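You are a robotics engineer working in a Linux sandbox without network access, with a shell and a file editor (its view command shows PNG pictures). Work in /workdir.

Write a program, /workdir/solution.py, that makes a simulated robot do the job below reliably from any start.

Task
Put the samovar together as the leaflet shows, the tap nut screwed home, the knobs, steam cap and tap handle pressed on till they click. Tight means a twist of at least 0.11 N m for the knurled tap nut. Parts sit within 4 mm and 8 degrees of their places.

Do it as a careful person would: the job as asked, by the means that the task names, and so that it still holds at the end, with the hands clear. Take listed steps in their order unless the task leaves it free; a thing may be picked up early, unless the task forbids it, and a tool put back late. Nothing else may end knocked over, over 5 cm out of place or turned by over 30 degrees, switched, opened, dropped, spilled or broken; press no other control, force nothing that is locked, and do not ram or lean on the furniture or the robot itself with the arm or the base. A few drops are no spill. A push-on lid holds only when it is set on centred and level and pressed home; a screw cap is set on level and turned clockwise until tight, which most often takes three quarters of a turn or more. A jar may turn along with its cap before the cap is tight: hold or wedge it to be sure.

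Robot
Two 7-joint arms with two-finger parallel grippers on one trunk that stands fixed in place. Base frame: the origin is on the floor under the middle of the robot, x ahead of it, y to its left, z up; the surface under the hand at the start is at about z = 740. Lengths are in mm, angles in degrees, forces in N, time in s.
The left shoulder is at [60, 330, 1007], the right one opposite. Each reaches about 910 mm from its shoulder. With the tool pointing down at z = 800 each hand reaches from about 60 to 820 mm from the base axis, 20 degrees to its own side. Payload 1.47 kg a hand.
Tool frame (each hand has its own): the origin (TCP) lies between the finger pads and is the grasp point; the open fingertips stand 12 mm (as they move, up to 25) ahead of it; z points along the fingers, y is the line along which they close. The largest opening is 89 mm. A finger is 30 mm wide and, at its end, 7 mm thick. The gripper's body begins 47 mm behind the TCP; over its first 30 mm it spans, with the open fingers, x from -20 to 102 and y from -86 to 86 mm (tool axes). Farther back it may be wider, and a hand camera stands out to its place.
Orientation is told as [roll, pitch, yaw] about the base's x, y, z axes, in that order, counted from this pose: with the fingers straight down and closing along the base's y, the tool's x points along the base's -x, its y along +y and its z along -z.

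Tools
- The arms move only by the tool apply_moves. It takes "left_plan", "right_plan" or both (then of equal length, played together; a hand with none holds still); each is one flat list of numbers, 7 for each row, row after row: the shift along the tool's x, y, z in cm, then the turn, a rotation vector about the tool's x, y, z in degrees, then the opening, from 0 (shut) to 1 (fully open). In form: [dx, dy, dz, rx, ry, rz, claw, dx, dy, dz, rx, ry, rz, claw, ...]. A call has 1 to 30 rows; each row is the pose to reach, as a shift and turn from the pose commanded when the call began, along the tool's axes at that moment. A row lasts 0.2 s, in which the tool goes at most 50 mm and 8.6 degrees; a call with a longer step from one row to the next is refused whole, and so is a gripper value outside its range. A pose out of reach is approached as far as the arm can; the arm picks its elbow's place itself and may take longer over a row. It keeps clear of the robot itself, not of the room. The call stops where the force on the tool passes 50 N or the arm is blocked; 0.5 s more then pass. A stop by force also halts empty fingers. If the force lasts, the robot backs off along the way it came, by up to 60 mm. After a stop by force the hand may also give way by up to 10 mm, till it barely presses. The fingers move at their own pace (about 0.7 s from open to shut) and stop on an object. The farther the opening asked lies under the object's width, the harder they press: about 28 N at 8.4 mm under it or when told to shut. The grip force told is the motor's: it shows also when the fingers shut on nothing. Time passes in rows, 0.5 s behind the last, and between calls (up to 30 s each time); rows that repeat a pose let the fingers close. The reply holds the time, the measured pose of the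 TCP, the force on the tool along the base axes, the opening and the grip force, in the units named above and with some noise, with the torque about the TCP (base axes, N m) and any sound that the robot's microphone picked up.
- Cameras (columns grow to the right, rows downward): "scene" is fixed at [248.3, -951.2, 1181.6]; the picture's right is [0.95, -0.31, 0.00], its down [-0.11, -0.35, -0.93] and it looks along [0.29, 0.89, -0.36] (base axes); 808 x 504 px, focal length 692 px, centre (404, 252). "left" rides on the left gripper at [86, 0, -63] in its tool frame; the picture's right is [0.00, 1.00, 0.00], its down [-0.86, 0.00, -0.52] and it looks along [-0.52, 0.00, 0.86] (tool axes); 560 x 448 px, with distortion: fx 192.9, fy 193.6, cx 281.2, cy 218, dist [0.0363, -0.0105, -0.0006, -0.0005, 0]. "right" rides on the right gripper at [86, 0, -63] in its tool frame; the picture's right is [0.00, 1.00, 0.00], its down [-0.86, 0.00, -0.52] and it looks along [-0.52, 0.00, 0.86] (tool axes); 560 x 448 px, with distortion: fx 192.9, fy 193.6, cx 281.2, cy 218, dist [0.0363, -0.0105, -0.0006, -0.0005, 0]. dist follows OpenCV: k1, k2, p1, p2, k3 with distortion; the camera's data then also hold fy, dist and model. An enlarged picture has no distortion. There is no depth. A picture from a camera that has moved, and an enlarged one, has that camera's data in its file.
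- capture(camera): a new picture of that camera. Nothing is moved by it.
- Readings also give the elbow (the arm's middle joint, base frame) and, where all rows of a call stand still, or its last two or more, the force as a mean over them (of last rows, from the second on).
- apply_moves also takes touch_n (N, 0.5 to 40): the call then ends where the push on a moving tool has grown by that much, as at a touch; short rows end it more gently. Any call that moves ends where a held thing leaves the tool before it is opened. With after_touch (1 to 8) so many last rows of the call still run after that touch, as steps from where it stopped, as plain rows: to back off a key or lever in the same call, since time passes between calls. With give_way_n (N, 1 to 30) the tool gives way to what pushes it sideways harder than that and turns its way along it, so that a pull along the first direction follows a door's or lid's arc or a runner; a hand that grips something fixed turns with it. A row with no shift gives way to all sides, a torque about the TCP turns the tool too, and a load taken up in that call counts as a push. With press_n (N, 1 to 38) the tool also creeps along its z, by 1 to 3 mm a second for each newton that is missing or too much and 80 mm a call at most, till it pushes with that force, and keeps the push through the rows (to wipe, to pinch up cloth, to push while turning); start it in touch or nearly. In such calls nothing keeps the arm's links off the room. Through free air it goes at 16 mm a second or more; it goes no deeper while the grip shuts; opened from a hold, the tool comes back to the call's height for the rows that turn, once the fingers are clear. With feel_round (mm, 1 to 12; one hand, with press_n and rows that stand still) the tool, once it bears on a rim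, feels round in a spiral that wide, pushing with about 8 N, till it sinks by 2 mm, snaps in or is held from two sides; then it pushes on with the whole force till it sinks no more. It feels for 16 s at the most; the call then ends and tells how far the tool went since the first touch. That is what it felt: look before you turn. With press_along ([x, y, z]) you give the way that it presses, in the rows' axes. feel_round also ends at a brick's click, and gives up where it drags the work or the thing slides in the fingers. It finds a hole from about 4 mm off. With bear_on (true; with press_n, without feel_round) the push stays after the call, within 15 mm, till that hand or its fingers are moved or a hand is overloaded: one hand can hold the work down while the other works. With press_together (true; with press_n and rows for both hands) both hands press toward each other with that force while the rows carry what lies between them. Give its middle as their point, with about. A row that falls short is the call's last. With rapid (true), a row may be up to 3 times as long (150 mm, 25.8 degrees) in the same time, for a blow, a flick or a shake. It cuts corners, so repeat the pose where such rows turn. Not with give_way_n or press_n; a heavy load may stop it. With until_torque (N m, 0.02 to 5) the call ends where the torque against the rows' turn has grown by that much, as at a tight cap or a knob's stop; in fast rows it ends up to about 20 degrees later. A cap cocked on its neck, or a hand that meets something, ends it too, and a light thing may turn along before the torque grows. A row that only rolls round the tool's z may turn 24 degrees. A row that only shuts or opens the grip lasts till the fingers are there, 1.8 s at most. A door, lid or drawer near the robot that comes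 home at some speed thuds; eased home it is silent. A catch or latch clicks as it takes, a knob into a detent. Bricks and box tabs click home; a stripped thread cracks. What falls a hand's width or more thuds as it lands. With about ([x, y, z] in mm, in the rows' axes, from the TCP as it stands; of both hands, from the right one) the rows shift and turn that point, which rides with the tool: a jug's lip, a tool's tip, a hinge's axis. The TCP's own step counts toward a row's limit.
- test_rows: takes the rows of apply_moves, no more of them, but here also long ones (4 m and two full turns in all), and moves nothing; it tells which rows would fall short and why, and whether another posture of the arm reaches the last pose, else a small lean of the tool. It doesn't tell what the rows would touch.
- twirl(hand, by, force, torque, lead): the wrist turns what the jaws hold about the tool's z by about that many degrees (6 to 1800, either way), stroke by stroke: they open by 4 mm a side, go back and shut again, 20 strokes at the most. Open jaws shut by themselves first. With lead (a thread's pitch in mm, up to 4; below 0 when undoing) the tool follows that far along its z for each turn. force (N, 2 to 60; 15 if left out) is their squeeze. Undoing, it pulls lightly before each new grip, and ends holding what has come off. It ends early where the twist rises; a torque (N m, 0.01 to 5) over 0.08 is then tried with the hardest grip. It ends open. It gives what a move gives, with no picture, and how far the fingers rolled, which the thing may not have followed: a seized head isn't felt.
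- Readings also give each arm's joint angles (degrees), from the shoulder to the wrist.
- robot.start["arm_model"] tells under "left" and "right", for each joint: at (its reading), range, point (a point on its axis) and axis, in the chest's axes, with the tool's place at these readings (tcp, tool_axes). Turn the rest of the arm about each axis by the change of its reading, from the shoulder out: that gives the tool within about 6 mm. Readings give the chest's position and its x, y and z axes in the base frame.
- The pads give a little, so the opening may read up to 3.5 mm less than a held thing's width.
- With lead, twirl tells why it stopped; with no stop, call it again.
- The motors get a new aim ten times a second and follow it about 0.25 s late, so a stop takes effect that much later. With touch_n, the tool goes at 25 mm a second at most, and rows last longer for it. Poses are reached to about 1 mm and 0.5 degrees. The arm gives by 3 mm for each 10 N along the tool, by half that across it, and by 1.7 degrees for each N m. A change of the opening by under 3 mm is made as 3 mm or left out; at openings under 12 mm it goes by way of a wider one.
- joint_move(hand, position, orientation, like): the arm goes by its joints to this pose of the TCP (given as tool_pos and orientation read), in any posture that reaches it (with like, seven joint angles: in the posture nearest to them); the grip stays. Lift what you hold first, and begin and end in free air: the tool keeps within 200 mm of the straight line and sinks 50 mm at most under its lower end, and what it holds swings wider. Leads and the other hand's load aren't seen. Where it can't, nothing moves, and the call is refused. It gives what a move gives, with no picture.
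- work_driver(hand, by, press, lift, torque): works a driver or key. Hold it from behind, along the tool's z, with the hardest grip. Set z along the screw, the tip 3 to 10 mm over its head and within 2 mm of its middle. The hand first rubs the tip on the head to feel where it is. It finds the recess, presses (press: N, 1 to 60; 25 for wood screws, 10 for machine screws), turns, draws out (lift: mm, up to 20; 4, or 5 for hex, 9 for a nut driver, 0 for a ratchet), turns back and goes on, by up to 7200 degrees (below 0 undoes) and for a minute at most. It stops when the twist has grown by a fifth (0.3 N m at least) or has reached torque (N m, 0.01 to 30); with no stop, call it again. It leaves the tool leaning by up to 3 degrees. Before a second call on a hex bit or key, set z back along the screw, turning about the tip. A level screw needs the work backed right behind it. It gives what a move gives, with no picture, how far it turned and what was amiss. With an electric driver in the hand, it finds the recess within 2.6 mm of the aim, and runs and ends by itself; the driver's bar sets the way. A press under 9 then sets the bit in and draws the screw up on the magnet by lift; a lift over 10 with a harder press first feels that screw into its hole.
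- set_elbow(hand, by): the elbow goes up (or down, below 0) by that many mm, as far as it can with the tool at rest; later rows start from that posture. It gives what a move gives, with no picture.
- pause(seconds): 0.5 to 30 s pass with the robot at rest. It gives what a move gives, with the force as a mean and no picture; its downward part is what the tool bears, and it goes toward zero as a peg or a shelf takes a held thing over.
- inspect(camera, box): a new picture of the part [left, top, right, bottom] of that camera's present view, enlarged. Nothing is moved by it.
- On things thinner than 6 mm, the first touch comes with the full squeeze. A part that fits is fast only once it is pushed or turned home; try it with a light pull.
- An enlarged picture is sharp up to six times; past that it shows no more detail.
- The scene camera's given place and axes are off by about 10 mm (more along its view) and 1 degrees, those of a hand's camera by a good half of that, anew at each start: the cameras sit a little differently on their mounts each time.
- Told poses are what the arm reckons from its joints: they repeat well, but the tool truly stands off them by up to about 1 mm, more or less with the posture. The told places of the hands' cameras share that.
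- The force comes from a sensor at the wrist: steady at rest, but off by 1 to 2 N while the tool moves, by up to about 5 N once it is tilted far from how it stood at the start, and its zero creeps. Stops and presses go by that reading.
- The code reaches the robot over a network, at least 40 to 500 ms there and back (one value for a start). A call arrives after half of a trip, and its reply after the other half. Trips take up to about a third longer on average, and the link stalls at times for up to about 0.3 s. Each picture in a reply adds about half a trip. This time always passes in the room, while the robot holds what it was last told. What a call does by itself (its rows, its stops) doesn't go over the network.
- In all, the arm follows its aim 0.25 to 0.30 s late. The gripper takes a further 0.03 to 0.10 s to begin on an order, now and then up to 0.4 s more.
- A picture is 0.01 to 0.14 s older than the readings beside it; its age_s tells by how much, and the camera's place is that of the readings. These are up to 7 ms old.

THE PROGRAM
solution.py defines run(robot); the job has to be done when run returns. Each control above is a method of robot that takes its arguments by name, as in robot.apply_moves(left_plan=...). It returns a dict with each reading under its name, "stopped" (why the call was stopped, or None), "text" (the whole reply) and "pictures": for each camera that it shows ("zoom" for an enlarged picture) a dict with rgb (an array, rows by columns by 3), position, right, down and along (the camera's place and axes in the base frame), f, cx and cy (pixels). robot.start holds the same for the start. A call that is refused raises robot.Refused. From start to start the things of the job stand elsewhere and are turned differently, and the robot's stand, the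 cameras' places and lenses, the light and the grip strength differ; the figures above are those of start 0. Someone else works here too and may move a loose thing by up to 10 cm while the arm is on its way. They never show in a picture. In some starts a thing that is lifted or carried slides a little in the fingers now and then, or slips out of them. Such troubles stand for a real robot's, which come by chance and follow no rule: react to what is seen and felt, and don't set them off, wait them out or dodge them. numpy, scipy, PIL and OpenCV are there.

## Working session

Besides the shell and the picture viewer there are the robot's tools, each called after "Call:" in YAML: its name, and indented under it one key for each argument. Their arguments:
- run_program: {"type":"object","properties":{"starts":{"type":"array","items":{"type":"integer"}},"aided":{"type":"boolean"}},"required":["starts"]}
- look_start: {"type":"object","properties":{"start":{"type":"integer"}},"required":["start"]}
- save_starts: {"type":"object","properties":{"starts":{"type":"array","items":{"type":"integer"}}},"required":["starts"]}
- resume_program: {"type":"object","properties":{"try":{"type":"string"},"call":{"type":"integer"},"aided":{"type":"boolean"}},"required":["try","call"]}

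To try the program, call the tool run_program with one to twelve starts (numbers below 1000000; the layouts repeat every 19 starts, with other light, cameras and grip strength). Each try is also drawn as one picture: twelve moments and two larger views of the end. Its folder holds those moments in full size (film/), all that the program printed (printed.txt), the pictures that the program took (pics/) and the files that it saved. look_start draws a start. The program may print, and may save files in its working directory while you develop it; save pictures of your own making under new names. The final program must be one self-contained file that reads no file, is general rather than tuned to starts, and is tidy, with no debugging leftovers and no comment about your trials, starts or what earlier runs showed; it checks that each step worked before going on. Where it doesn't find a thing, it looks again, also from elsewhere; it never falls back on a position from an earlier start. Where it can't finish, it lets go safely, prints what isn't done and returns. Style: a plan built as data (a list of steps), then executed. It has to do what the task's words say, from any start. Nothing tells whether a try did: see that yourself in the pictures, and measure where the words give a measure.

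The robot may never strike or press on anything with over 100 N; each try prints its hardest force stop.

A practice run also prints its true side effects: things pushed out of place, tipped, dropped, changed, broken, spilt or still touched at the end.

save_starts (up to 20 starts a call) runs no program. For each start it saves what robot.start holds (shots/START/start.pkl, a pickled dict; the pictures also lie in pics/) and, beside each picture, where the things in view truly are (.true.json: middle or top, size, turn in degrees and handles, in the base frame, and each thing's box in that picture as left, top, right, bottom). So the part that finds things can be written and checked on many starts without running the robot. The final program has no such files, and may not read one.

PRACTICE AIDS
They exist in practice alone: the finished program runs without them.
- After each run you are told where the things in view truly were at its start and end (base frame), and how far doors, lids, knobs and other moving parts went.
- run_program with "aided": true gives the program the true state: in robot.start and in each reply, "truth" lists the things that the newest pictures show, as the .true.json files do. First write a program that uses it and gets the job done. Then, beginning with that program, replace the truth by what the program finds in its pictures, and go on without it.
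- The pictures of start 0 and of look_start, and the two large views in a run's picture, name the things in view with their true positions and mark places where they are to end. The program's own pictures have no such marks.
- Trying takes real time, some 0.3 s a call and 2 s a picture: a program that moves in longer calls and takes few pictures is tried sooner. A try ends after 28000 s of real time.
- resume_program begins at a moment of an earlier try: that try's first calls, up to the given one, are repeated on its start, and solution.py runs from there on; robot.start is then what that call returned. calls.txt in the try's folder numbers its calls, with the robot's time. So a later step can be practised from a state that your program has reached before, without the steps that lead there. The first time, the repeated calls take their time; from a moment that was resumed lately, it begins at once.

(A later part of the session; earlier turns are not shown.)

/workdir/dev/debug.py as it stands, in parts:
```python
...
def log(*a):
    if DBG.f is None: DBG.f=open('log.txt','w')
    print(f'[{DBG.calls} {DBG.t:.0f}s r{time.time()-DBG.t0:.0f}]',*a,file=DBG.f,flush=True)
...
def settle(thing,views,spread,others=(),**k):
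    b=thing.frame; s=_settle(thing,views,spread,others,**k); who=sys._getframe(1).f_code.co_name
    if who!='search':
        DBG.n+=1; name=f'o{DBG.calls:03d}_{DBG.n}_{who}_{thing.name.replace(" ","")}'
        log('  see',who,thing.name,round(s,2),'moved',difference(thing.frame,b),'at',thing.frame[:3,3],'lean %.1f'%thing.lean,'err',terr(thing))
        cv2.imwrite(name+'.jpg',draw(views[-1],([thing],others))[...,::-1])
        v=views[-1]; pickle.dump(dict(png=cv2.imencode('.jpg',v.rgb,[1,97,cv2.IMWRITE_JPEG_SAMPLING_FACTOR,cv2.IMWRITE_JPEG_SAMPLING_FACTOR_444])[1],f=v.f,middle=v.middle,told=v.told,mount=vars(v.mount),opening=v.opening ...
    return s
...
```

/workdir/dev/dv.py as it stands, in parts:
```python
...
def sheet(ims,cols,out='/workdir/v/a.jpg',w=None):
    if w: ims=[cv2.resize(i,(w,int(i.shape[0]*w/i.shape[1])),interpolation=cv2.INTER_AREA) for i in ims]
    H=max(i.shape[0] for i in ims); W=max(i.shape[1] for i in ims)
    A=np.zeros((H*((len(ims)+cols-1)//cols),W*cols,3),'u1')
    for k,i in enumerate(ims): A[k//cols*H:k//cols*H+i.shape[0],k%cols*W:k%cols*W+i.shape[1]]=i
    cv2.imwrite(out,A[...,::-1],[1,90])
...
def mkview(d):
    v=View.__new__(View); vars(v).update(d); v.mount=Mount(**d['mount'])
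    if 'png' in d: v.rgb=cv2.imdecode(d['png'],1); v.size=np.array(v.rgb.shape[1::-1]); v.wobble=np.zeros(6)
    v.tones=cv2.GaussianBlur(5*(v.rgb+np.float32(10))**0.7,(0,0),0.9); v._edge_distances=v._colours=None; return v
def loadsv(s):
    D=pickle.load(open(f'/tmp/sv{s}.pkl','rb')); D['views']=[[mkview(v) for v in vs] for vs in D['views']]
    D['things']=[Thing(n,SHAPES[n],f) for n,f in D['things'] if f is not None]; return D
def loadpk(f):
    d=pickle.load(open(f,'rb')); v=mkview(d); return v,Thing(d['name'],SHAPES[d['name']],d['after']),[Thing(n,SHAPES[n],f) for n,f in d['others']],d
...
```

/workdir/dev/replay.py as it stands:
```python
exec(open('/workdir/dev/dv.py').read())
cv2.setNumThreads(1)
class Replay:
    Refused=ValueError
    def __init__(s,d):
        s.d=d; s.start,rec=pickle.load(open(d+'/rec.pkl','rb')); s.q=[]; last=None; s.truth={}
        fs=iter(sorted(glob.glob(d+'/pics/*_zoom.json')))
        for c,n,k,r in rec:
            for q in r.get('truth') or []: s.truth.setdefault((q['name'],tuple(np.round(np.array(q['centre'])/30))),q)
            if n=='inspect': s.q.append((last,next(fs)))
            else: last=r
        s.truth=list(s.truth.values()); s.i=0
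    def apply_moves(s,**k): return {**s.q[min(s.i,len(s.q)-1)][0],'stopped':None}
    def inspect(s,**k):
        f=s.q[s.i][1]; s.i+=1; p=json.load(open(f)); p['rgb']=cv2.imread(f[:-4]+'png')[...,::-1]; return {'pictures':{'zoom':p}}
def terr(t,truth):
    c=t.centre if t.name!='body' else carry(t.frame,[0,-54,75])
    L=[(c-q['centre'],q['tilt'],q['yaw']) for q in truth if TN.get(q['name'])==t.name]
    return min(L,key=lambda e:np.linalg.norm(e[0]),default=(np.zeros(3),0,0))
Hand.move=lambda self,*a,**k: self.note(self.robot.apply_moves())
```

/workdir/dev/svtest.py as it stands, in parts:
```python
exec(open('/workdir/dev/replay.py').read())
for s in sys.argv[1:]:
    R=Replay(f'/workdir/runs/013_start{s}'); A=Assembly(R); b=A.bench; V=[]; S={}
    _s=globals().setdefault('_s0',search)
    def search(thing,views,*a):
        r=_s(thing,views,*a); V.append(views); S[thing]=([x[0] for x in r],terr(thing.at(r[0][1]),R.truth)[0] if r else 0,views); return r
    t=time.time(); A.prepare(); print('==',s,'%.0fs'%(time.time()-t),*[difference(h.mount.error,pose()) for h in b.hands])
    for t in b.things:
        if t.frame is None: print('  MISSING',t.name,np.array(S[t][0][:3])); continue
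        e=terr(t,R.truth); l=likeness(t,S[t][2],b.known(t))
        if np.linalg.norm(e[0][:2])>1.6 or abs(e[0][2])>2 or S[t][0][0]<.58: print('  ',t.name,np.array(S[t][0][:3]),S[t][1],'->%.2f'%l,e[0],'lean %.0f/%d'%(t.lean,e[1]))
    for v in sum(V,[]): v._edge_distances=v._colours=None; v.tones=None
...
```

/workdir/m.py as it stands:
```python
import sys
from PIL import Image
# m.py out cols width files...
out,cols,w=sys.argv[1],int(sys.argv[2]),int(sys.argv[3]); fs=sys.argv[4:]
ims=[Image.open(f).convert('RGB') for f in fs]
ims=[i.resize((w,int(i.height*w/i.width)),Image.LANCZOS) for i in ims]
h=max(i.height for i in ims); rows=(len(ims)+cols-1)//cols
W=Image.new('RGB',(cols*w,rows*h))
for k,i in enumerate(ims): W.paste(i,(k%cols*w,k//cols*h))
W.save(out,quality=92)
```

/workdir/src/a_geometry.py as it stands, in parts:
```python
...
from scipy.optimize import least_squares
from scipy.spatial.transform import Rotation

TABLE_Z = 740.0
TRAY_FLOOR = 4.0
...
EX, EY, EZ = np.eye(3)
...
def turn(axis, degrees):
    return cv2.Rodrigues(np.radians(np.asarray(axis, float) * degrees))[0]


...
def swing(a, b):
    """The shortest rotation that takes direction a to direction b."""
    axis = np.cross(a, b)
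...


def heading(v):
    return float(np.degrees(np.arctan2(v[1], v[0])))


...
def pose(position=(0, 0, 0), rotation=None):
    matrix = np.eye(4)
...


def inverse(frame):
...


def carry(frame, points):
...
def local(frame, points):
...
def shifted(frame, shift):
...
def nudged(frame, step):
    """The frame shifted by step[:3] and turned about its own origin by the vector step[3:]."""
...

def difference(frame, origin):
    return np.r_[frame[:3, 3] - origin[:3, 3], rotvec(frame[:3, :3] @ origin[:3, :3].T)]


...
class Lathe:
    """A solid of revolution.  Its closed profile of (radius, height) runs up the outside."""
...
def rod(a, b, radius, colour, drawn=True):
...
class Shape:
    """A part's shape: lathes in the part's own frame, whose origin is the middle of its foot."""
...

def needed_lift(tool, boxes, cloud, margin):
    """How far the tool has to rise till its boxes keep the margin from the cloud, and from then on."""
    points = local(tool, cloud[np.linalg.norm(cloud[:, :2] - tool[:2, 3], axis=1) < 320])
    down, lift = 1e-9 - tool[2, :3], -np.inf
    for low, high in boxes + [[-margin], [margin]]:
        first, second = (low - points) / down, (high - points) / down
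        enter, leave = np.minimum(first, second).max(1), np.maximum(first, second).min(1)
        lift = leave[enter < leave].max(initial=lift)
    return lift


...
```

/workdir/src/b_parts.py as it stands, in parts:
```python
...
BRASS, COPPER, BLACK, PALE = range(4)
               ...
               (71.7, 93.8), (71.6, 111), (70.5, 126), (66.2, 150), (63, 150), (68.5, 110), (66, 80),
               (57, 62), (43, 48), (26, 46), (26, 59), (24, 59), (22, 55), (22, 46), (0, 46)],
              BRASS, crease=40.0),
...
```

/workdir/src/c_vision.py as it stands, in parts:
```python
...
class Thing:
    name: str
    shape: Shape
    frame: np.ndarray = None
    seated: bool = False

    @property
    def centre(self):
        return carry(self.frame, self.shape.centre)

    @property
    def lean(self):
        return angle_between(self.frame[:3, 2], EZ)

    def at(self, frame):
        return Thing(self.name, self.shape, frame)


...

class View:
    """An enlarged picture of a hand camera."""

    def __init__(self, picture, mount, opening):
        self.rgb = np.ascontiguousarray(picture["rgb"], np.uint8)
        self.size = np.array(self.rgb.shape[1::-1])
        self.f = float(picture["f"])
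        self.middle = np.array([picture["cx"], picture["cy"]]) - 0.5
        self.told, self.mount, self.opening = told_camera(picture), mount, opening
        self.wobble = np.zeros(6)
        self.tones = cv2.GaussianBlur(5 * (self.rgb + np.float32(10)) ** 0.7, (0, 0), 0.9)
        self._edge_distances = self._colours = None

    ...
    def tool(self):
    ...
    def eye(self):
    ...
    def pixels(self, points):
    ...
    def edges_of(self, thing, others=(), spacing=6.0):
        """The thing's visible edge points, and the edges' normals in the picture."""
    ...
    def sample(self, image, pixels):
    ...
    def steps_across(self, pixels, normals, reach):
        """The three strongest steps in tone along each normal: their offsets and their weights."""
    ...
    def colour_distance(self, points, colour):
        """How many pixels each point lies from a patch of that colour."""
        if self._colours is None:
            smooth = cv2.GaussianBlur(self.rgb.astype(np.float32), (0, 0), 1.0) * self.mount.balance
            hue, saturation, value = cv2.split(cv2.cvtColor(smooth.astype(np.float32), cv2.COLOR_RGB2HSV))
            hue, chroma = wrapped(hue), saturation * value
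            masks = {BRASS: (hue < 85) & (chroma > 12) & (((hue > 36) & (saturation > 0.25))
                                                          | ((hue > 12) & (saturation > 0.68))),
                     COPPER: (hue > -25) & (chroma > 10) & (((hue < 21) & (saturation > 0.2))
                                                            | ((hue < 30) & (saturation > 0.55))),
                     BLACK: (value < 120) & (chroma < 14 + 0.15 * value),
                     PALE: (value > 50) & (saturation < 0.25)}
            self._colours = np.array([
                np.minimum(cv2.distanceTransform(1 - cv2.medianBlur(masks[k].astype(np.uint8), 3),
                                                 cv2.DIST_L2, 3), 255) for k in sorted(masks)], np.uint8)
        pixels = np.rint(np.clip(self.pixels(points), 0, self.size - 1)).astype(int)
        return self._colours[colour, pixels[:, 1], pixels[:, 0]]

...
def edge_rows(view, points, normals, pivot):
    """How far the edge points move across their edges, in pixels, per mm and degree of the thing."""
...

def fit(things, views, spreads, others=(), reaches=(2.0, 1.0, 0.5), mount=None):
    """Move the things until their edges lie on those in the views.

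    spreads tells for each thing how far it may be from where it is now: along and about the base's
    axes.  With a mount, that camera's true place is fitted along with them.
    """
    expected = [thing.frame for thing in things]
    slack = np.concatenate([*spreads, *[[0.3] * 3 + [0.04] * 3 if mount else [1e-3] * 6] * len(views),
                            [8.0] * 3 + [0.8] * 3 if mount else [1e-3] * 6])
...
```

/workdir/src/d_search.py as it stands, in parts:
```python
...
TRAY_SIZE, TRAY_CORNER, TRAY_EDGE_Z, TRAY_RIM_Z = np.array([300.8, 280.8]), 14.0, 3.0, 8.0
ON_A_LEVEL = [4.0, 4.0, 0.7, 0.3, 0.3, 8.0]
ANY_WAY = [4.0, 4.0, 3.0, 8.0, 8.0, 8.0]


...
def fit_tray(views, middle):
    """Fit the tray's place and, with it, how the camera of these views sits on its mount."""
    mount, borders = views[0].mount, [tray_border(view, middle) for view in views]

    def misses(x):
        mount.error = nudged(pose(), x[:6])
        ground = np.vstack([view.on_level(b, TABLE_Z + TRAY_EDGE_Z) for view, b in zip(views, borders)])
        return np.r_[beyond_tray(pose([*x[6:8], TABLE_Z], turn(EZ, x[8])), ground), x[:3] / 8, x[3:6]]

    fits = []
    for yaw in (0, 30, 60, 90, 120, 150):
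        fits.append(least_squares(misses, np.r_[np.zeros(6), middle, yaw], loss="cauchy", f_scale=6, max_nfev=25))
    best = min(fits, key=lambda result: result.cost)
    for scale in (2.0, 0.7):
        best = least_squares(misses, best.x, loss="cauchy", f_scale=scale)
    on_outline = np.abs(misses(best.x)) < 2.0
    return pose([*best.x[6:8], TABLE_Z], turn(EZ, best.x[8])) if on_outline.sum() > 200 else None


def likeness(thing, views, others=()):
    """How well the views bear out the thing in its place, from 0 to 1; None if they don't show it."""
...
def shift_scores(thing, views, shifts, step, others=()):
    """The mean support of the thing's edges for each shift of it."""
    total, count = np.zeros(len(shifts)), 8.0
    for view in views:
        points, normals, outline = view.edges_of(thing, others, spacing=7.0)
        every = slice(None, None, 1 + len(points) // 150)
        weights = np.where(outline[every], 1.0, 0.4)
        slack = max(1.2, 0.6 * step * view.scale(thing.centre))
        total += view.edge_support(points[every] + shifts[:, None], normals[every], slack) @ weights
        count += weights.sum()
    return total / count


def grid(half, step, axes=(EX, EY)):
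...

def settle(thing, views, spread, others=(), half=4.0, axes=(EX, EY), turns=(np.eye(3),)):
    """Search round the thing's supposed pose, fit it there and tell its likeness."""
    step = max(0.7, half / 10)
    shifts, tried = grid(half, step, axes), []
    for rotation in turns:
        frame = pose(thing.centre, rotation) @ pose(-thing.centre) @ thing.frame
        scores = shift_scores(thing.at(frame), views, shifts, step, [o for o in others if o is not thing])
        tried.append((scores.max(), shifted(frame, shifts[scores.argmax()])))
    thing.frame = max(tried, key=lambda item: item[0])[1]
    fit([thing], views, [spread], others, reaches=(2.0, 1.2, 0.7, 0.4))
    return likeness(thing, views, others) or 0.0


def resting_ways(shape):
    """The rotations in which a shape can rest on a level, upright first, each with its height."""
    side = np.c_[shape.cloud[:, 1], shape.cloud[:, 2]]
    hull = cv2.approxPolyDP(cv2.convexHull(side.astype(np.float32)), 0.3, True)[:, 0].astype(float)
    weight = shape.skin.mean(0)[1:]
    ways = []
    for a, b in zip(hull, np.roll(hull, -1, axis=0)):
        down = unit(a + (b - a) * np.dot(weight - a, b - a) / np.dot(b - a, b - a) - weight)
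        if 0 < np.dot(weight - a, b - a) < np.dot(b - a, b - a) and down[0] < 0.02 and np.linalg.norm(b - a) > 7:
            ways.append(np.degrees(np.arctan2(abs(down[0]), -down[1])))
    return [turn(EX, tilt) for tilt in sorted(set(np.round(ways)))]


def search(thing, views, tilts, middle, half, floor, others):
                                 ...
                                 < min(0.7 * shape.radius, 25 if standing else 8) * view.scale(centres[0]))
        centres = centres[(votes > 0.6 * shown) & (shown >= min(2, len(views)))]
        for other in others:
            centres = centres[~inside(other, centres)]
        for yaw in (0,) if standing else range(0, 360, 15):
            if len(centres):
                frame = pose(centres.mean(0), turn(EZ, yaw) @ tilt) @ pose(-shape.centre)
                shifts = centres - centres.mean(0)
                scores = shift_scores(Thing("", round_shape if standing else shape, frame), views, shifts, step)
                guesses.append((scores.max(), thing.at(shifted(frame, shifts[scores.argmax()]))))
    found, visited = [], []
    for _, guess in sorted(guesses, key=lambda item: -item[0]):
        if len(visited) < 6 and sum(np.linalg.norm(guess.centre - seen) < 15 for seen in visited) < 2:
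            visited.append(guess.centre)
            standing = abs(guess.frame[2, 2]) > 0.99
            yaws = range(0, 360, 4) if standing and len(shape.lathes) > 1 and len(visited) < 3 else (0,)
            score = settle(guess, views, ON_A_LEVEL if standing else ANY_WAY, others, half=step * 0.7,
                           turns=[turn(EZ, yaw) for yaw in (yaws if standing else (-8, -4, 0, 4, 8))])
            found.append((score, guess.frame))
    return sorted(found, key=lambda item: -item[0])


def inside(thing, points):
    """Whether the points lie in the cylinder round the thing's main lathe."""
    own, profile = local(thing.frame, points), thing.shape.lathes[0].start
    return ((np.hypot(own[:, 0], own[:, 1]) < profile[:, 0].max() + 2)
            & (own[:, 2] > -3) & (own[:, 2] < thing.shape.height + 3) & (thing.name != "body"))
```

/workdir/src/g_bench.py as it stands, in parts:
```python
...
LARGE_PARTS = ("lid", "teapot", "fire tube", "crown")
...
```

View /workdir/v/a.jpg

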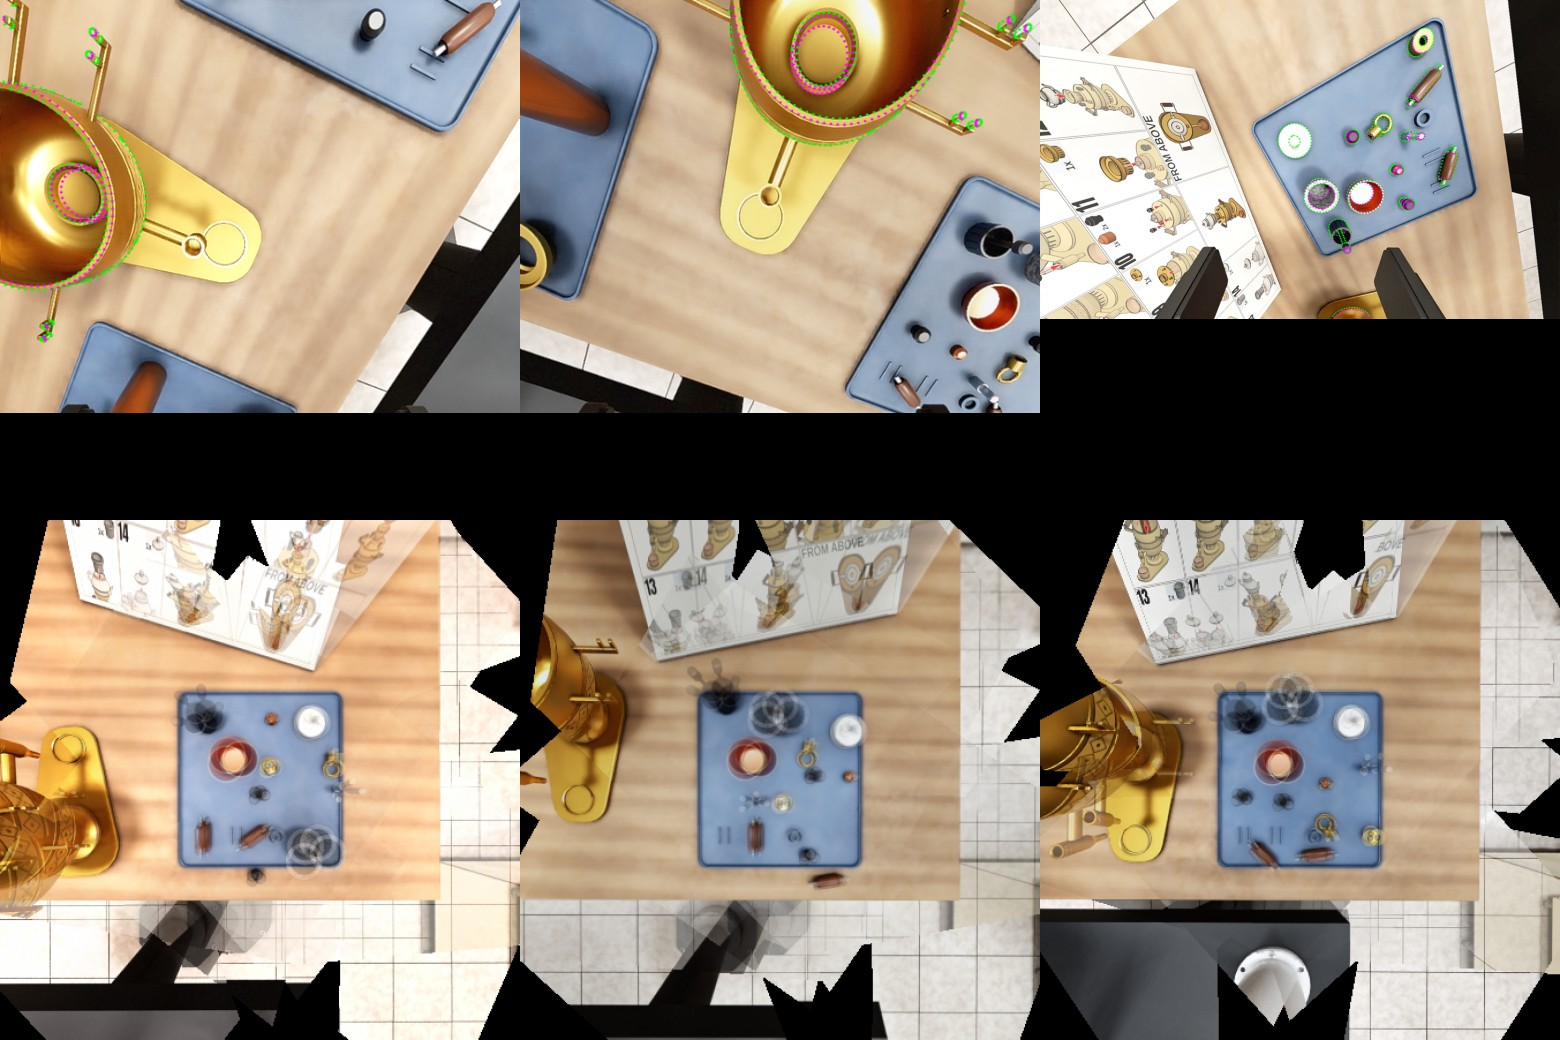

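```bash
cd /workdir && cat > /tmp/t.py <<'E'
exec(open('/workdir/dev/dv.py').read())
ims=[]
for s in (19,23,27,13,33,29):
    D=loadsv(s); tray=D['trays'][1]; V=D['views'][1]
    if tray[0,0]<0: tray=tray@pose(rotation=turn(EZ,180))
    best=[]
    for ro,ri,h in product((10,11,12),(7,),(6,8,10,12)):
        t=Thing('n',Shape(Lathe([(ri,0),(ro,0),(ro,h),(ri,h)],PALE)),tray@pose([-95,-25,4]))
        best.append((settle(t,V,[3,3,.1,.1,.1,1],half=6),ro,h,local(tray,t.frame[:3,3])))
    print(s,'tray',tray[:2,3],'%.1f'%heading(tray[:3,0]),local(tray,D['trays'][0][:3,3]),max(best,key=lambda b:b[0]))
    g=carry(tray,grid(80,.4)+[-95,40,7]); n=401
    ims.append(np.median([v.sample(v.rgb,v.pixels(g).reshape(n,n,2)) for v in V],0).astype('u1')[::-1,::-1][130:270].copy())
sheet(ims,3)
E
python3 /tmp/t.py
```

```text
19 tray [ 510.52 -275.06] 0.0 [ -2.19 613.63   0.  ] (0.7466513943913389, 12, 8, array([-95.24, -25.27,   3.97]))
23 tray [ 411.61 -376.3 ] -0.4 [ 11.19 607.25   0.  ] (0.843684941660486, 12, 8, array([-95.39, -24.87,   3.98]))
27 tray [ 559.76 -324.48] -0.0 [ -4.49 602.64   0.  ] (0.8289639053754189, 12, 8, array([-95.09, -25.41,   3.99]))
13 tray [ 456.55 -219.33] 0.2 [ 10.04 584.8    0.  ] (np.float64(0.8154319382314871), 12, 8, array([-95.29, -25.43,   3.99]))
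33 tray [ 611.92 -275.69] -0.3 [ -8.91 625.08   0.  ] (0.8262340530900849, 12, 8, array([-95.54, -25.  ,   3.92]))
29 tray [ 459.28 -275.53] -0.1 [  1.94 625.72   0.  ] (0.8615393662628589, 12, 8, array([-95.36, -25.13,   3.98]))
```

View /workdir/v/a.jpg

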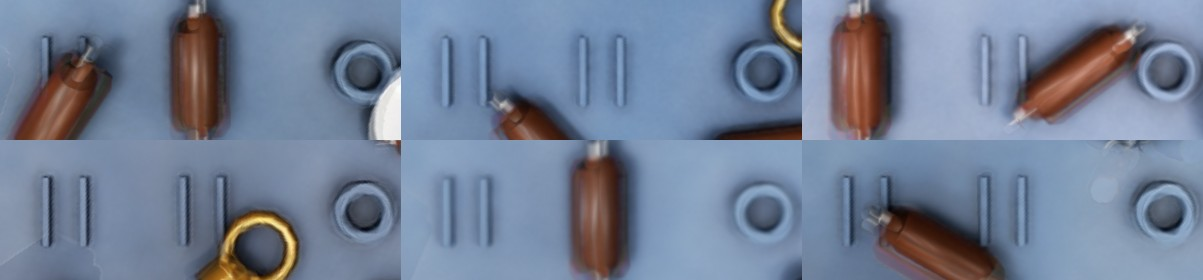

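```bash
cd /workdir; sed -n '112,114p;135,143p;175,194p' runs/008_start18/log.txt | cut -c1-215; python3 m.py v/a.jpg 4 400 $(ls runs/008_start18/o15[0-9]*basket.jpg | tail -n1) $(ls runs/008_start18/o15[0-9]*tube.jpg | tail -n1) runs/008_start18/o162*.jpg runs/008_start18/o122*body.jpg  runs/008_start18/o141*.jpg runs/008_start18/o070*.jpg
```

```text
[105 211s r327]     r 3  [468.4, 75.8, 909.1] [0.2, 0.1, -178.7] F [-0.2, 0.5, -0.7] Tz 0.01 w 17.9 27.9 j7 51.3 
[105 211s r327]   proud 18.28
[106 213s r330]     r 5 {'touch_n': 3.0} [468.2, 75.5, 890.5] [0.2, 0.1, -178.7] F [-0.3, 0.3, -0.1] Tz 0.0 w 17.9 27.8 j7 51.7 stopped in row 5 (right hand): the force on the tool changed by as much as was asked; t
[121 233s r359]   see see_held grip 0.7 moved [-0.03  0.26  0.62 -0.01  0.65 -0.27] at [ 441.16 -131.53  889.62] lean 90.6 err (array([-2.84,  0.89, -3.72]), 2, -88.0)
[121 233s r359]   see see_guide body 0.79 moved [ 0.03 -0.14 -0.15 -0.05 -0.01  0.05] at [471.41 -27.91 739.98] lean 0.2 err (array([ 1.21,  1.33, -0.17]), 0, -88.0)
[122 235s r361]     r 3  [474.0, -132.4, 909.7] [0.4, 1.6, -177.8] F [0.0, 0.6, -0.8] Tz -0.01 w 17.9 27.6 j7 24.7 
[122 235s r361]   proud 17.94
[123 236s r363]     r 5 {'touch_n': 3.0} [473.6, -132.5, 900.7] [0.4, 1.5, -177.8] F [-1.3, 0.1, -0.1] Tz -0.01 w 17.9 28.4 j7 24.9 stopped in row 4 (right hand): the force on the tool changed by as much as was aske
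[123 236s r363]   proud 8.94
[124 240s r369]     r 4 {'press_n': 8.0, 'press_along': '.', 'feel_round': 3.0} [472.3, -132.8, 887.1] [0.3, 2.1, -178.5] F [-0.2, 0.1, 0.4] Tz 0.0 w 17.6 28.1 j7 26.1 the right tool went since the first touch: [-1.
[125 241s r370]     r 1  [472.3, -132.7, 887.1] [0.3, 2.1, -178.5] F [0.1, 0.4, -0.8] Tz 0.0 w 29.1 0.0 j7 26.1 
[126 242s r371]     r 3  [472.5, -132.7, 917.4] [0.3, 2.1, -178.5] F [-0.3, 0.4, -1.0] Tz 0.0 w 29.1 0.0 j7 25.3 
[147 307s r483]     l 22  [328.8, 484.4, 1077.7] [0.0, 0.2, -32.4] F [-0.5, 0.2, 0.0] Tz 0.0 w 52.4 0.1 j7 114.2 
[148 311s r487]     r 14  [506.7, -236.9, 858.6] [-0.1, 0.0, 173.5] F [0.0, 0.5, -0.5] Tz 0.01 w 34.4 0.1 j7 18.9 
[149 311s r488]   see pick basket 0.84 moved [ 0.46  2.42  0.13 -0.51 -0.44  3.15] at [ 506.5  -233.35  744.13] lean 0.6 err (array([1.16, 0.82, 0.13]), 0, -90.0)
[150 312s r489]     r 2  [505.3, -232.7, 850.8] [0.0, 0.6, 173.9] F [-0.2, 0.6, -0.3] Tz 0.0 w 34.4 0.0 j7 19.4 
[151 314s r490]     r 2 {'touch_n': 8.0} [505.4, -233.3, 831.7] [0.0, 0.5, 173.4] F [-0.2, 0.4, -0.4] Tz 0.01 w 34.4 0.0 j7 20.2 
[152 315s r492]     r 1  [505.5, -233.2, 831.8] [0.0, 0.5, 173.4] F [-0.1, 0.4, -0.2] Tz 0.0 w 12.9 27.8 j7 20.2 
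[153 316s r494]     r 2  [505.8, -233.4, 846.7] [0.0, 0.5, 173.4] F [0.1, 0.7, -1.3] Tz -0.01 w 12.9 27.8 j7 19.9 
[154 320s r500]     r 14  [469.1, -29.1, 1030.6] [0.2, 0.1, -164.7] F [0.0, 0.1, -0.9] Tz 0.0 w 12.9 27.8 j7 22.6 
[155 320s r501]   see see_held basket 0.73 moved [-0.02 -1.08 -0.31 -0.58 -0.43  0.27] at [469.45 -29.44 942.83] lean 1.2 err (array([-0.03,  1.22, -0.17]), 1, -68.0)
[155 320s r501]   see see_guide fire tube 0.81 moved [-0.33  0.46 -0.11 -0.21 -0.08 -0.01] at [469.79 -29.1  791.37] lean 0.2 err (array([-0.4 ,  0.07, -0.63]), 0, -119.0)
[156 321s r503]     r 3  [470.3, -29.6, 1031.4] [-0.8, -0.4, -164.7] F [-0.2, 0.7, -0.7] Tz 0.0 w 12.9 27.9 j7 21.8 
[157 321s r504]   see see_held basket 0.69 moved [-0.12 -0.03 -0.17 -0.02  0.03 -0.01] at [469.1  -28.54 943.07] lean 0.2 err (array([ 0.15,  0.6 , -0.93]), 1, -68.0)
[157 321s r504]   see see_guide fire tube 0.82 moved [-0.    0.1  -0.12 -0.05 -0.04 -0.  ] at [469.79 -28.99 791.26] lean 0.3 err (array([-0.45,  0.24, -0.74]), 0, -119.0)
[157 321s r504]   proud 71.81
[158 324s r508]     r 18 {'touch_n': 3.0} [470.7, -29.5, 1010.9] [-0.8, -0.4, -164.7] F [-0.2, 0.6, -0.6] Tz 0.0 w 12.9 28.2 j7 21.9 stopped in row 7 (right hand): the force on the tool changed by as much as was ask
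[158 324s r508]   proud 51.48
[159 344s r564]     r 4 {'press_n': 8.0, 'press_along': '.', 'feel_round': 3.0} [473.0, -27.8, 957.2] [-0.9, 0.0, -163.6] F [-1.7, 0.5, 6.0] Tz -0.01 w 12.9 27.5 j7 21.2 the right tool went since the first touch: [1
[160 346s r568]     r 1  [472.7, -27.9, 957.5] [-0.8, -0.2, -163.6] F [0.0, 0.3, 0.3] Tz 0.0 w 24.9 0.4 j7 21.4 
[161 347s r570]     r 3  [472.6, -29.7, 982.6] [-1.1, -0.1, -164.4] F [0.0, 0.5, -0.6] Tz 0.01 w 24.9 0.0 j7 21.3 
[162 347s r571]   see check basket 0.55 moved [-1.36  0.34  0.88 -0.15 -0.63 -0.01] at [471.4  -27.3  869.91] lean 0.9 err (array([ 0.81,  0.73, -0.09]), 0, -64.0)Traceback (most recent call last):
  File "/workdir/m.py", line 5, in <module>
    ims=[Image.open(f).convert('RGB') for f in fs]
         ~~~~~~~~~~^^^
    fp = builtins.open(filename, "rb")
FileNotFoundError: [Errno 2] No such file or directory: 'runs/008_start18/o122*body.jpg'
```

View /workdir/v/a.jpg

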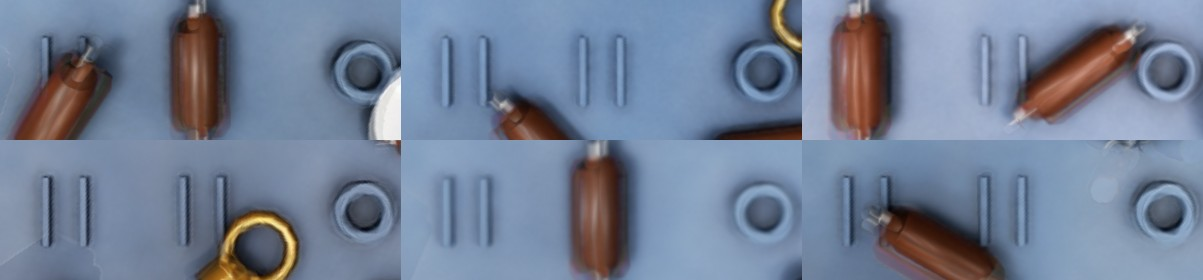

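```bash
cd /workdir && cp -r src src_v1 && python3 - <<'E'
def sub(p,a,b):
    s=open(p).read(); assert s.count(a)==1,(p,a,s.count(a)); open(p,'w').write(s.replace(a,b))
def tail(p,a,b):
    s=open(p).read(); open(p,'w').write(s[:s.index(a)]+b)
p='src/a_geometry.py'
tail(p,'def needed_lift','''def needed_lift(tool, boxes, cloud, margin, least=-np.inf):
    """How far the tool has to rise till its boxes keep the margin from the cloud, and from then on."""
    boxes = boxes + [[-margin], [margin]]
    middles, halves = carry(tool, boxes.mean(1)), np.ptp(boxes, axis=1) @ np.abs(tool[:3, :3].T) / 2
    cloud = cloud[((cloud > (middles - halves).min(0) + [0, 0, least])
                   & (cloud < (middles + halves).max(0) + [0, 0, np.inf])).all(1)]
    x, y, z = cloud.T.copy()
    down, lift = 1e-9 - tool[2, :3], least
    for (low, high), middle, half in zip(boxes, middles, halves):
        near = (np.abs(x - middle[0]) < half[0]) & (np.abs(y - middle[1]) < half[1]) & (z > middle[2] - half[2] + lift)
        if near.any():
            points = local(tool, cloud[near])
            first, second = (low - points) / down, (high - points) / down
            enter, leave = np.minimum(first, second).max(1), np.maximum(first, second).min(1)
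            lift = leave[enter < leave].max(initial=lift)
    return lift


def lowest(tool, boxes):
    return tool[2, 3] + (boxes * tool[2, :3]).min(1).sum(1).min()


''')
sub(p,'def difference(','''def turned(frame, point, rotation):
    return pose(point, rotation) @ pose(-np.asarray(point)) @ frame


def difference(''')
sub(p,'from scipy.spatial.transform','from scipy.spatial import KDTree\nfrom scipy.spatial.transform')
p='src/b_parts.py'
sub(p,'(57, 62), (43, 48), (26, 46), (26, 59), (24, 59), (22, 55), (22, 46), (0, 46)]','(57, 62), (47, 52), (26, 52), (26, 59), (24, 59), (22, 55), (22, 52), (0, 52)]')
s=open(p).read().rstrip()+'''

# The tray of the small parts has a round nest and two pairs of rails.
FITTINGS_AT = (-95.0, -25.0, TRAY_FLOOR)
FITTINGS = Shape(Lathe([(7, 0), (12, 0), (12, 8), (7, 8)], PALE),
                 *[rod((-14, y, 2), (14, y, 2), 1.6, PALE) for y in (57.5, 72.5, 112.5, 127.5)])


'''; open(p,'w').write(s)
p='src/c_vision.py'
sub(p,'''    seated: bool = False
''','''    seated: bool = False
    astray: bool = False
''')
sub(p,'''    def at(self, frame):''','''    @property
    def cloud(self):
        return carry(self.frame, self.shape.cloud)

    def at(self, frame):''')
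sub(p,'''        self.tones = cv2.GaussianBlur(5 * (self.rgb + np.float32(10)) ** 0.7, (0, 0), 0.9)
''','''        self.tones = tones_of(self.rgb)
''')
sub(p,'class View:','''WARMTH = 50


def tones_of(rgb):
    """Red, green and blue with the darks lifted, and a warmth that shadows leave unchanged."""
    light = cv2.GaussianBlur(rgb + np.float32(10), (0, 0), 0.9)
    return np.dstack([5 * light ** 0.7, WARMTH * np.log((light[..., 0] + 10) / (light[..., 2] + 10))])


class View:''')
tail(p,'def fit(','''def fit(things, views, spread, others=(), reaches=(2.0, 1.2, 0.7, 0.4), mount=None, pivot=None):
    """Move the things until their edges lie on those in the views.

    spread tells how far they may be from where they are now, along and about the pivot's axes.
    With a mount, that camera's true place is fitted along with them.
    """
    pivots = [pose(thing.centre) if pivot is None else pivot for thing in things]
    expected = [inverse(about) @ thing.frame for about, thing in zip(pivots, things)]
    moves = np.zeros((len(things), 6))
    slack = np.concatenate([*[spread] * len(things), *[[0.3] * 3 + [0.04] * 3 if mount else [1e-3] * 6] * len(views),
                            [8.0] * 3 + [0.8] * 3 if mount else [1e-3] * 6])
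    for reach in reaches:
        matches = []
        for (i, thing), (j, view) in product(enumerate(things), enumerate(views)):
            points, normals, _ = view.edges_of(thing, others)
            if len(points) > 8:
                scale, pixels = view.scale(thing.centre), view.pixels(points)
                span = int(np.clip(reach * scale, 2, 40))
                offsets, weights = view.steps_across(pixels, normals, span)
                worth = min(1.0, 40 / len(points)) / (0.2 + (0.2 * scale) ** 2 + (span / 8) ** 2)
                matches.append((i, j, local(thing.frame, points), normals, span,
                                (pixels * normals).sum(1)[:, None] + offsets, worth * weights))
        for _ in range(5):
            normal = np.diag(slack ** -2.0)
            drift = np.concatenate([*moves, *[view.wobble * bool(mount) for view in views],
                                    difference(mount.error, pose()) if mount else np.zeros(6)])
            push = -drift / slack ** 2
            for i, j, own, normals, span, found, weights in matches:
                view, points = views[j], carry(things[i].frame, own)
                misses = found - (view.pixels(points) * normals).sum(1)[:, None]
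                trust = weights / (1 + (misses / (0.5 + span / 3)) ** 2) ** 2
                miss = np.take_along_axis(misses, trust.argmax(1)[:, None], 1)[:, 0]
                by_thing = edge_rows(view, points, normals, carry(pivots[i], moves[i, :3]))
                by_camera = -edge_rows(view, points, normals, view.eye)
                rows = np.c_[by_thing @ np.kron(np.eye(2), pivots[i][:3, :3]), by_camera,
                             by_camera @ np.kron(np.eye(2), view.told[:3, :3])]
                where = (6 * np.array([[i], [len(things) + j], [len(things) + len(views)]]) + range(6)).ravel()
                weighted = rows.T * trust.max(1)
                normal[np.ix_(where, where)] += weighted @ rows
                push[where] += weighted @ miss
            steps = np.linalg.solve(normal, push).reshape(-1, 6)
            moves += steps[:len(things)]
            for thing, about, move, frame in zip(things, pivots, moves, expected):
                thing.frame = about @ nudged(pose(), move) @ frame
            if mount:
                for view, step in zip(views, steps[len(things):]):
                    view.wobble = view.wobble + step
                mount.error = nudged(mount.error, steps[-1])


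''')
sub(p,'''            masks = {BRASS: (hue < 85) & (chroma > 12) & (((hue > 36) & (saturation > 0.25))
                                                          | ((hue > 12) & (saturation > 0.68))),''','''            glare = (value > 0.9 * np.percentile(value, 99.9)) & (saturation < 0.25)
            masks = {BRASS: glare | (hue < 85) & (chroma > 12) & (((hue > 36) & (saturation > 0.25))
                                                                  | ((hue > 12) & (saturation > 0.68))),''')
p='src/d_search.py'
sub(p,'ON_A_LEVEL = [4.0, 4.0, 0.7, 0.3, 0.3, 8.0]\n','ON_A_LEVEL = [4.0, 4.0, 0.7, 0.3, 0.3, 8.0]\nLYING = [4.0, 4.0, 0.4, 1.0, 1.0, 8.0]\n')
sub(p,"    return pose([*best.x[6:8], TABLE_Z], turn(EZ, best.x[8])) if","    yaw = (best.x[8] + 90) % 180 - 90\n    return pose([*best.x[6:8], TABLE_Z], turn(EZ, yaw)) if")
sub(p,'''    """The mean support of the thing's edges for each shift of it."""''','''    """The summed support of the thing's edges for each shift of it, and the most that it could be."""''')
sub(p,'    return total / count\n','    return total, count\n')
s=open(p).read(); a=s.index('def settle('); b=s.index('def resting_ways')
open(p,'w').write(s[:a]+'''def settle(thing, views, spread, others=(), half=4.0, axes=(EX, EY), turns=(np.eye(3),), pivot=None):
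    """Search round the thing's supposed pose, fit it there and tell its likeness."""
    step = max(0.7, half / 10)
    shifts, tried = grid(half, step, axes), []
    for rotation in turns:
        frame = turned(thing.frame, thing.centre if pivot is None else pivot[:3, 3], rotation)
        support, most = shift_scores(thing.at(frame), views, shifts, step, others)
        evidence = support - 0.25 * most - 0.01 * most * np.linalg.norm(shifts, axis=1) / half
        tried.append((evidence.max(), shifted(frame, shifts[evidence.argmax()])))
    thing.frame = max(tried, key=lambda item: item[0])[1]
    fit([thing], views, spread, others, pivot=pivot)
    return likeness(thing, views, others) or 0.0


'''+s[b:])
sub(p,'''                scores = shift_scores(Thing("", round_shape if standing else shape, frame), views, shifts, step)
                guesses.append((scores.max(), thing.at(shifted(frame, shifts[scores.argmax()]))))''','''                support, most = shift_scores(Thing("", round_shape if standing else shape, frame), views, shifts, step)
                guesses.append((support.max() / most, thing.at(shifted(frame, shifts[support.argmax()]))))''')
sub(p,'ON_A_LEVEL if standing else ANY_WAY','ON_A_LEVEL if standing else LYING')
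sub(p,'thing.shape.height + 3)','thing.shape.height + 5)')
p='dev/dv.py'
sub(p,'v.tones=cv2.GaussianBlur(5*(v.rgb+np.float32(10))**0.7,(0,0),0.9)','v.tones=tones_of(v.rgb)')
E
cat > dev/ed.py <<'E'
def sub(p,a,b):
    p='/workdir/'+p; s=open(p).read(); assert s.count(a)==1,(p,a,s.count(a)); open(p,'w').write(s.replace(a,b))
def span(p,a,z,b):
    "replace from a up to (not including) z; z=None: to the end"
    p='/workdir/'+p; s=open(p).read(); assert s.count(a)==1,(p,a,s.count(a)); i=s.index(a); j=len(s) if z is None else s.index(z,i+1); open(p,'w').write(s[:i]+b+s[j:])
E
cat > /tmp/t.py <<'E'
exec(open('/workdir/dev/replay.py').read())
for WARMTH in map(float,sys.argv[1:]):
    R={}
    for s in (19,23,27,13,33,29):
        D=loadsv(s)
        for t in D['things'][1:]:
            V=D['views'][0 if t.name in LARGE_PARTS else 1]
            if t.name=='grip': t.frame=turned(t.frame,t.centre,swing(t.frame[:3,2],t.frame[:3,2]*[1,1,0]))
            if t.name!='steam cap': t.frame=shifted(t.frame,-terr(t,D['truth'])[0])
            l=settle(t,V,LYING if t.lean>20 else ON_A_LEVEL,[o for o in D['things'] if o is not t],half=2)
            e=terr(t,D['truth'])[0]; R.setdefault(t.name,[]).append((l,np.hypot(*e[:2]),e[2]))
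    print('W',WARMTH,' '.join('%s %.2f/%.2f %.1f %.1f |'%(n[-6:],np.mean(r,0)[0],np.min(r,0)[0],*np.mean(r,0)[1:]) for n,r in R.items()))
E
export OMP_NUM_THREADS=1; python3 /tmp/t.py 0 50 > /tmp/o1 2>&1 & python3 /tmp/t.py 90 140 > /tmp/o2 2>&1; wait; cat /tmp/o1 /tmp/o2
```

```text
W 0.0 teapot 0.67/0.63 1.0 0.0 | e tube 0.82/0.76 0.6 -0.0 | lid 0.84/0.82 0.6 0.2 | crown 0.76/0.75 0.6 -0.1 | basket 0.69/0.64 0.9 -0.1 | rainer 0.83/0.80 0.9 0.6 | p bowl 0.73/0.69 0.8 0.5 | grip 0.58/0.53 1.1 -0.2 | ot lid 0.82/0.79 0.9 0.9 | p cone 0.72/0.68 0.8 -0.5 | handle 0.71/0.64 1.1 -0.2 | ap nut 0.87/0.84 0.8 0.1 | knob 0.83/0.77 0.9 -0.2 | am cap 0.92/0.87 0.0 0.0 |
W 50.0 teapot 0.67/0.63 1.0 0.0 | e tube 0.82/0.76 0.6 0.0 | lid 0.84/0.82 0.6 0.1 | crown 0.77/0.75 0.6 -0.1 | basket 0.69/0.64 0.9 -0.1 | rainer 0.83/0.81 0.9 0.6 | p bowl 0.73/0.69 0.8 0.5 | grip 0.57/0.48 1.2 -0.3 | ot lid 0.82/0.79 0.9 0.9 | p cone 0.72/0.68 0.8 -0.5 | handle 0.69/0.64 1.1 -0.1 | ap nut 0.87/0.84 0.8 0.1 | knob 0.83/0.77 0.9 -0.3 | am cap 0.91/0.87 0.0 0.0 |
W 90.0 teapot 0.67/0.63 1.0 0.0 | e tube 0.81/0.75 0.6 0.0 | lid 0.84/0.82 0.6 0.1 | crown 0.78/0.76 0.6 -0.1 | basket 0.68/0.63 0.9 -0.1 | rainer 0.85/0.82 0.9 0.6 | p bowl 0.72/0.67 0.8 0.5 | grip 0.55/0.48 1.1 -0.3 | ot lid 0.82/0.80 0.9 0.9 | p cone 0.72/0.68 0.8 -0.5 | handle 0.64/0.53 1.1 -0.2 | ap nut 0.87/0.83 0.8 0.2 | knob 0.83/0.77 0.9 -0.3 | am cap 0.84/0.81 0.0 0.0 |
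W 140.0 teapot 0.67/0.64 1.0 0.1 | e tube 0.76/0.68 0.6 0.0 | lid 0.82/0.80 0.6 0.1 | crown 0.77/0.73 0.6 -0.1 | basket 0.69/0.62 0.9 -0.1 | rainer 0.86/0.84 0.9 0.6 | p bowl 0.66/0.59 0.8 0.5 | grip 0.52/0.44 1.1 -0.3 | ot lid 0.82/0.80 0.8 1.0 | p cone 0.72/0.69 0.8 -0.4 | handle 0.71/0.59 1.2 -0.2 | ap nut 0.85/0.83 0.8 0.3 | knob 0.83/0.76 0.9 -0.3 | am cap 0.74/0.71 0.0 0.0 |
```

```bash
cd /workdir && python3 - <<'E'
exec(open('/workdir/dev/ed.py').read())
span('src/c_vision.py','WARMTH = 50','class View:','')
sub('src/c_vision.py','self.tones = tones_of(self.rgb)','self.tones = cv2.GaussianBlur(5 * (self.rgb + np.float32(10)) ** 0.7, (0, 0), 0.9)')
sub('dev/dv.py','v.tones=tones_of(v.rgb)','v.tones=cv2.GaussianBlur(5*(v.rgb+np.float32(10))**0.7,(0,0),0.9)')
E
cat > /tmp/t.py <<'E'
exec(open('/workdir/dev/replay.py').read())
C=[]
for s in (19,27,13,33):
    D=loadsv(s)
    t=[t for t in D['things'] if t.name=='grip'][-1]
    t.frame=turned(t.frame,t.centre,swing(t.frame[:3,2],t.frame[:3,2]*[1,1,0])); t.frame=shifted(t.frame,-terr(t,D['truth'])[0])
    C.append((t.frame,D['views'][1],[o for o in D['things'] if o is not t]))
print([q['size'] for q in D['truth'] if 'grip' in q['name']])
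for f in glob.glob('/workdir/runs/008_start18/o*pick_grip.pk'):
    v,t,o,d=loadpk(f); t.frame=turned(t.frame,t.centre,swing(t.frame[:3,2],t.frame[:3,2]*[1,1,0])); t.frame=shifted(t.frame,-terr(t,d['truth'])[0]); C.append((t.frame,[v],o))
def sc(p):
    r,rm,re,c,e,rp=p
    S=Shape(Lathe([(0,e),(re,e),(r,e+c),(rm,31),(r,62-e-c),(re,62-e),(0,62-e)],COPPER,crease=50.),rod((0,0,0),(0,0,e),rp,PALE),rod((0,0,62-e),(0,0,62),rp,PALE))
    return np.array([settle(Thing('grip',S,f),V,[3,3,.3,.5,.5,5],o,half=2) for f,V,o in C])
p=np.array([8.7,9,7,2.5,8,3]); b=sc(p); print(b)
for st in (.8,.4):
    for k in range(6):
        for d in (1,-1):
            while True:
                q=p.copy(); q[k]+=d*st*(2 if k==3 else .5 if k in(0,1,5) else 1); c=sc(q)
                if c.mean()>b.mean()+.002: p,b=q,c
                else: break
    print(p,b)
E
time python3 /tmp/t.py; grep "see check" runs/008_start18/log.txt | awk '{print $6,$7,$8}' | tr '\n' ';'
```

```text
[[18.0, 62.0, 18.0], [18.0, 62.0, 18.0]]
[0.53 0.59 0.6  0.56 0.7  0.69]
[8.7 8.6 6.2 4.1 8.8 2.6] [0.67 0.69 0.68 0.66 0.8  0.82]
[8.9 8.6 6.6 4.1 8.8 2.6] [0.64 0.69 0.7  0.67 0.89 0.89]
drip bowl 0.96;tap cone 0.97;grip 0.73 moved;grip 0.81 moved;fire tube 0.79;basket 0.55 moved;lid 0.83 moved;steam cap 0.79;knob 0.36 moved;knob 0.37 moved;crown 0.81 moved;teapot 0.64 moved;strainer 0.93 moved;teapot lid 0.93;
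real	0m18.685s
user	0m18.199s
sys	0m0.501s
```

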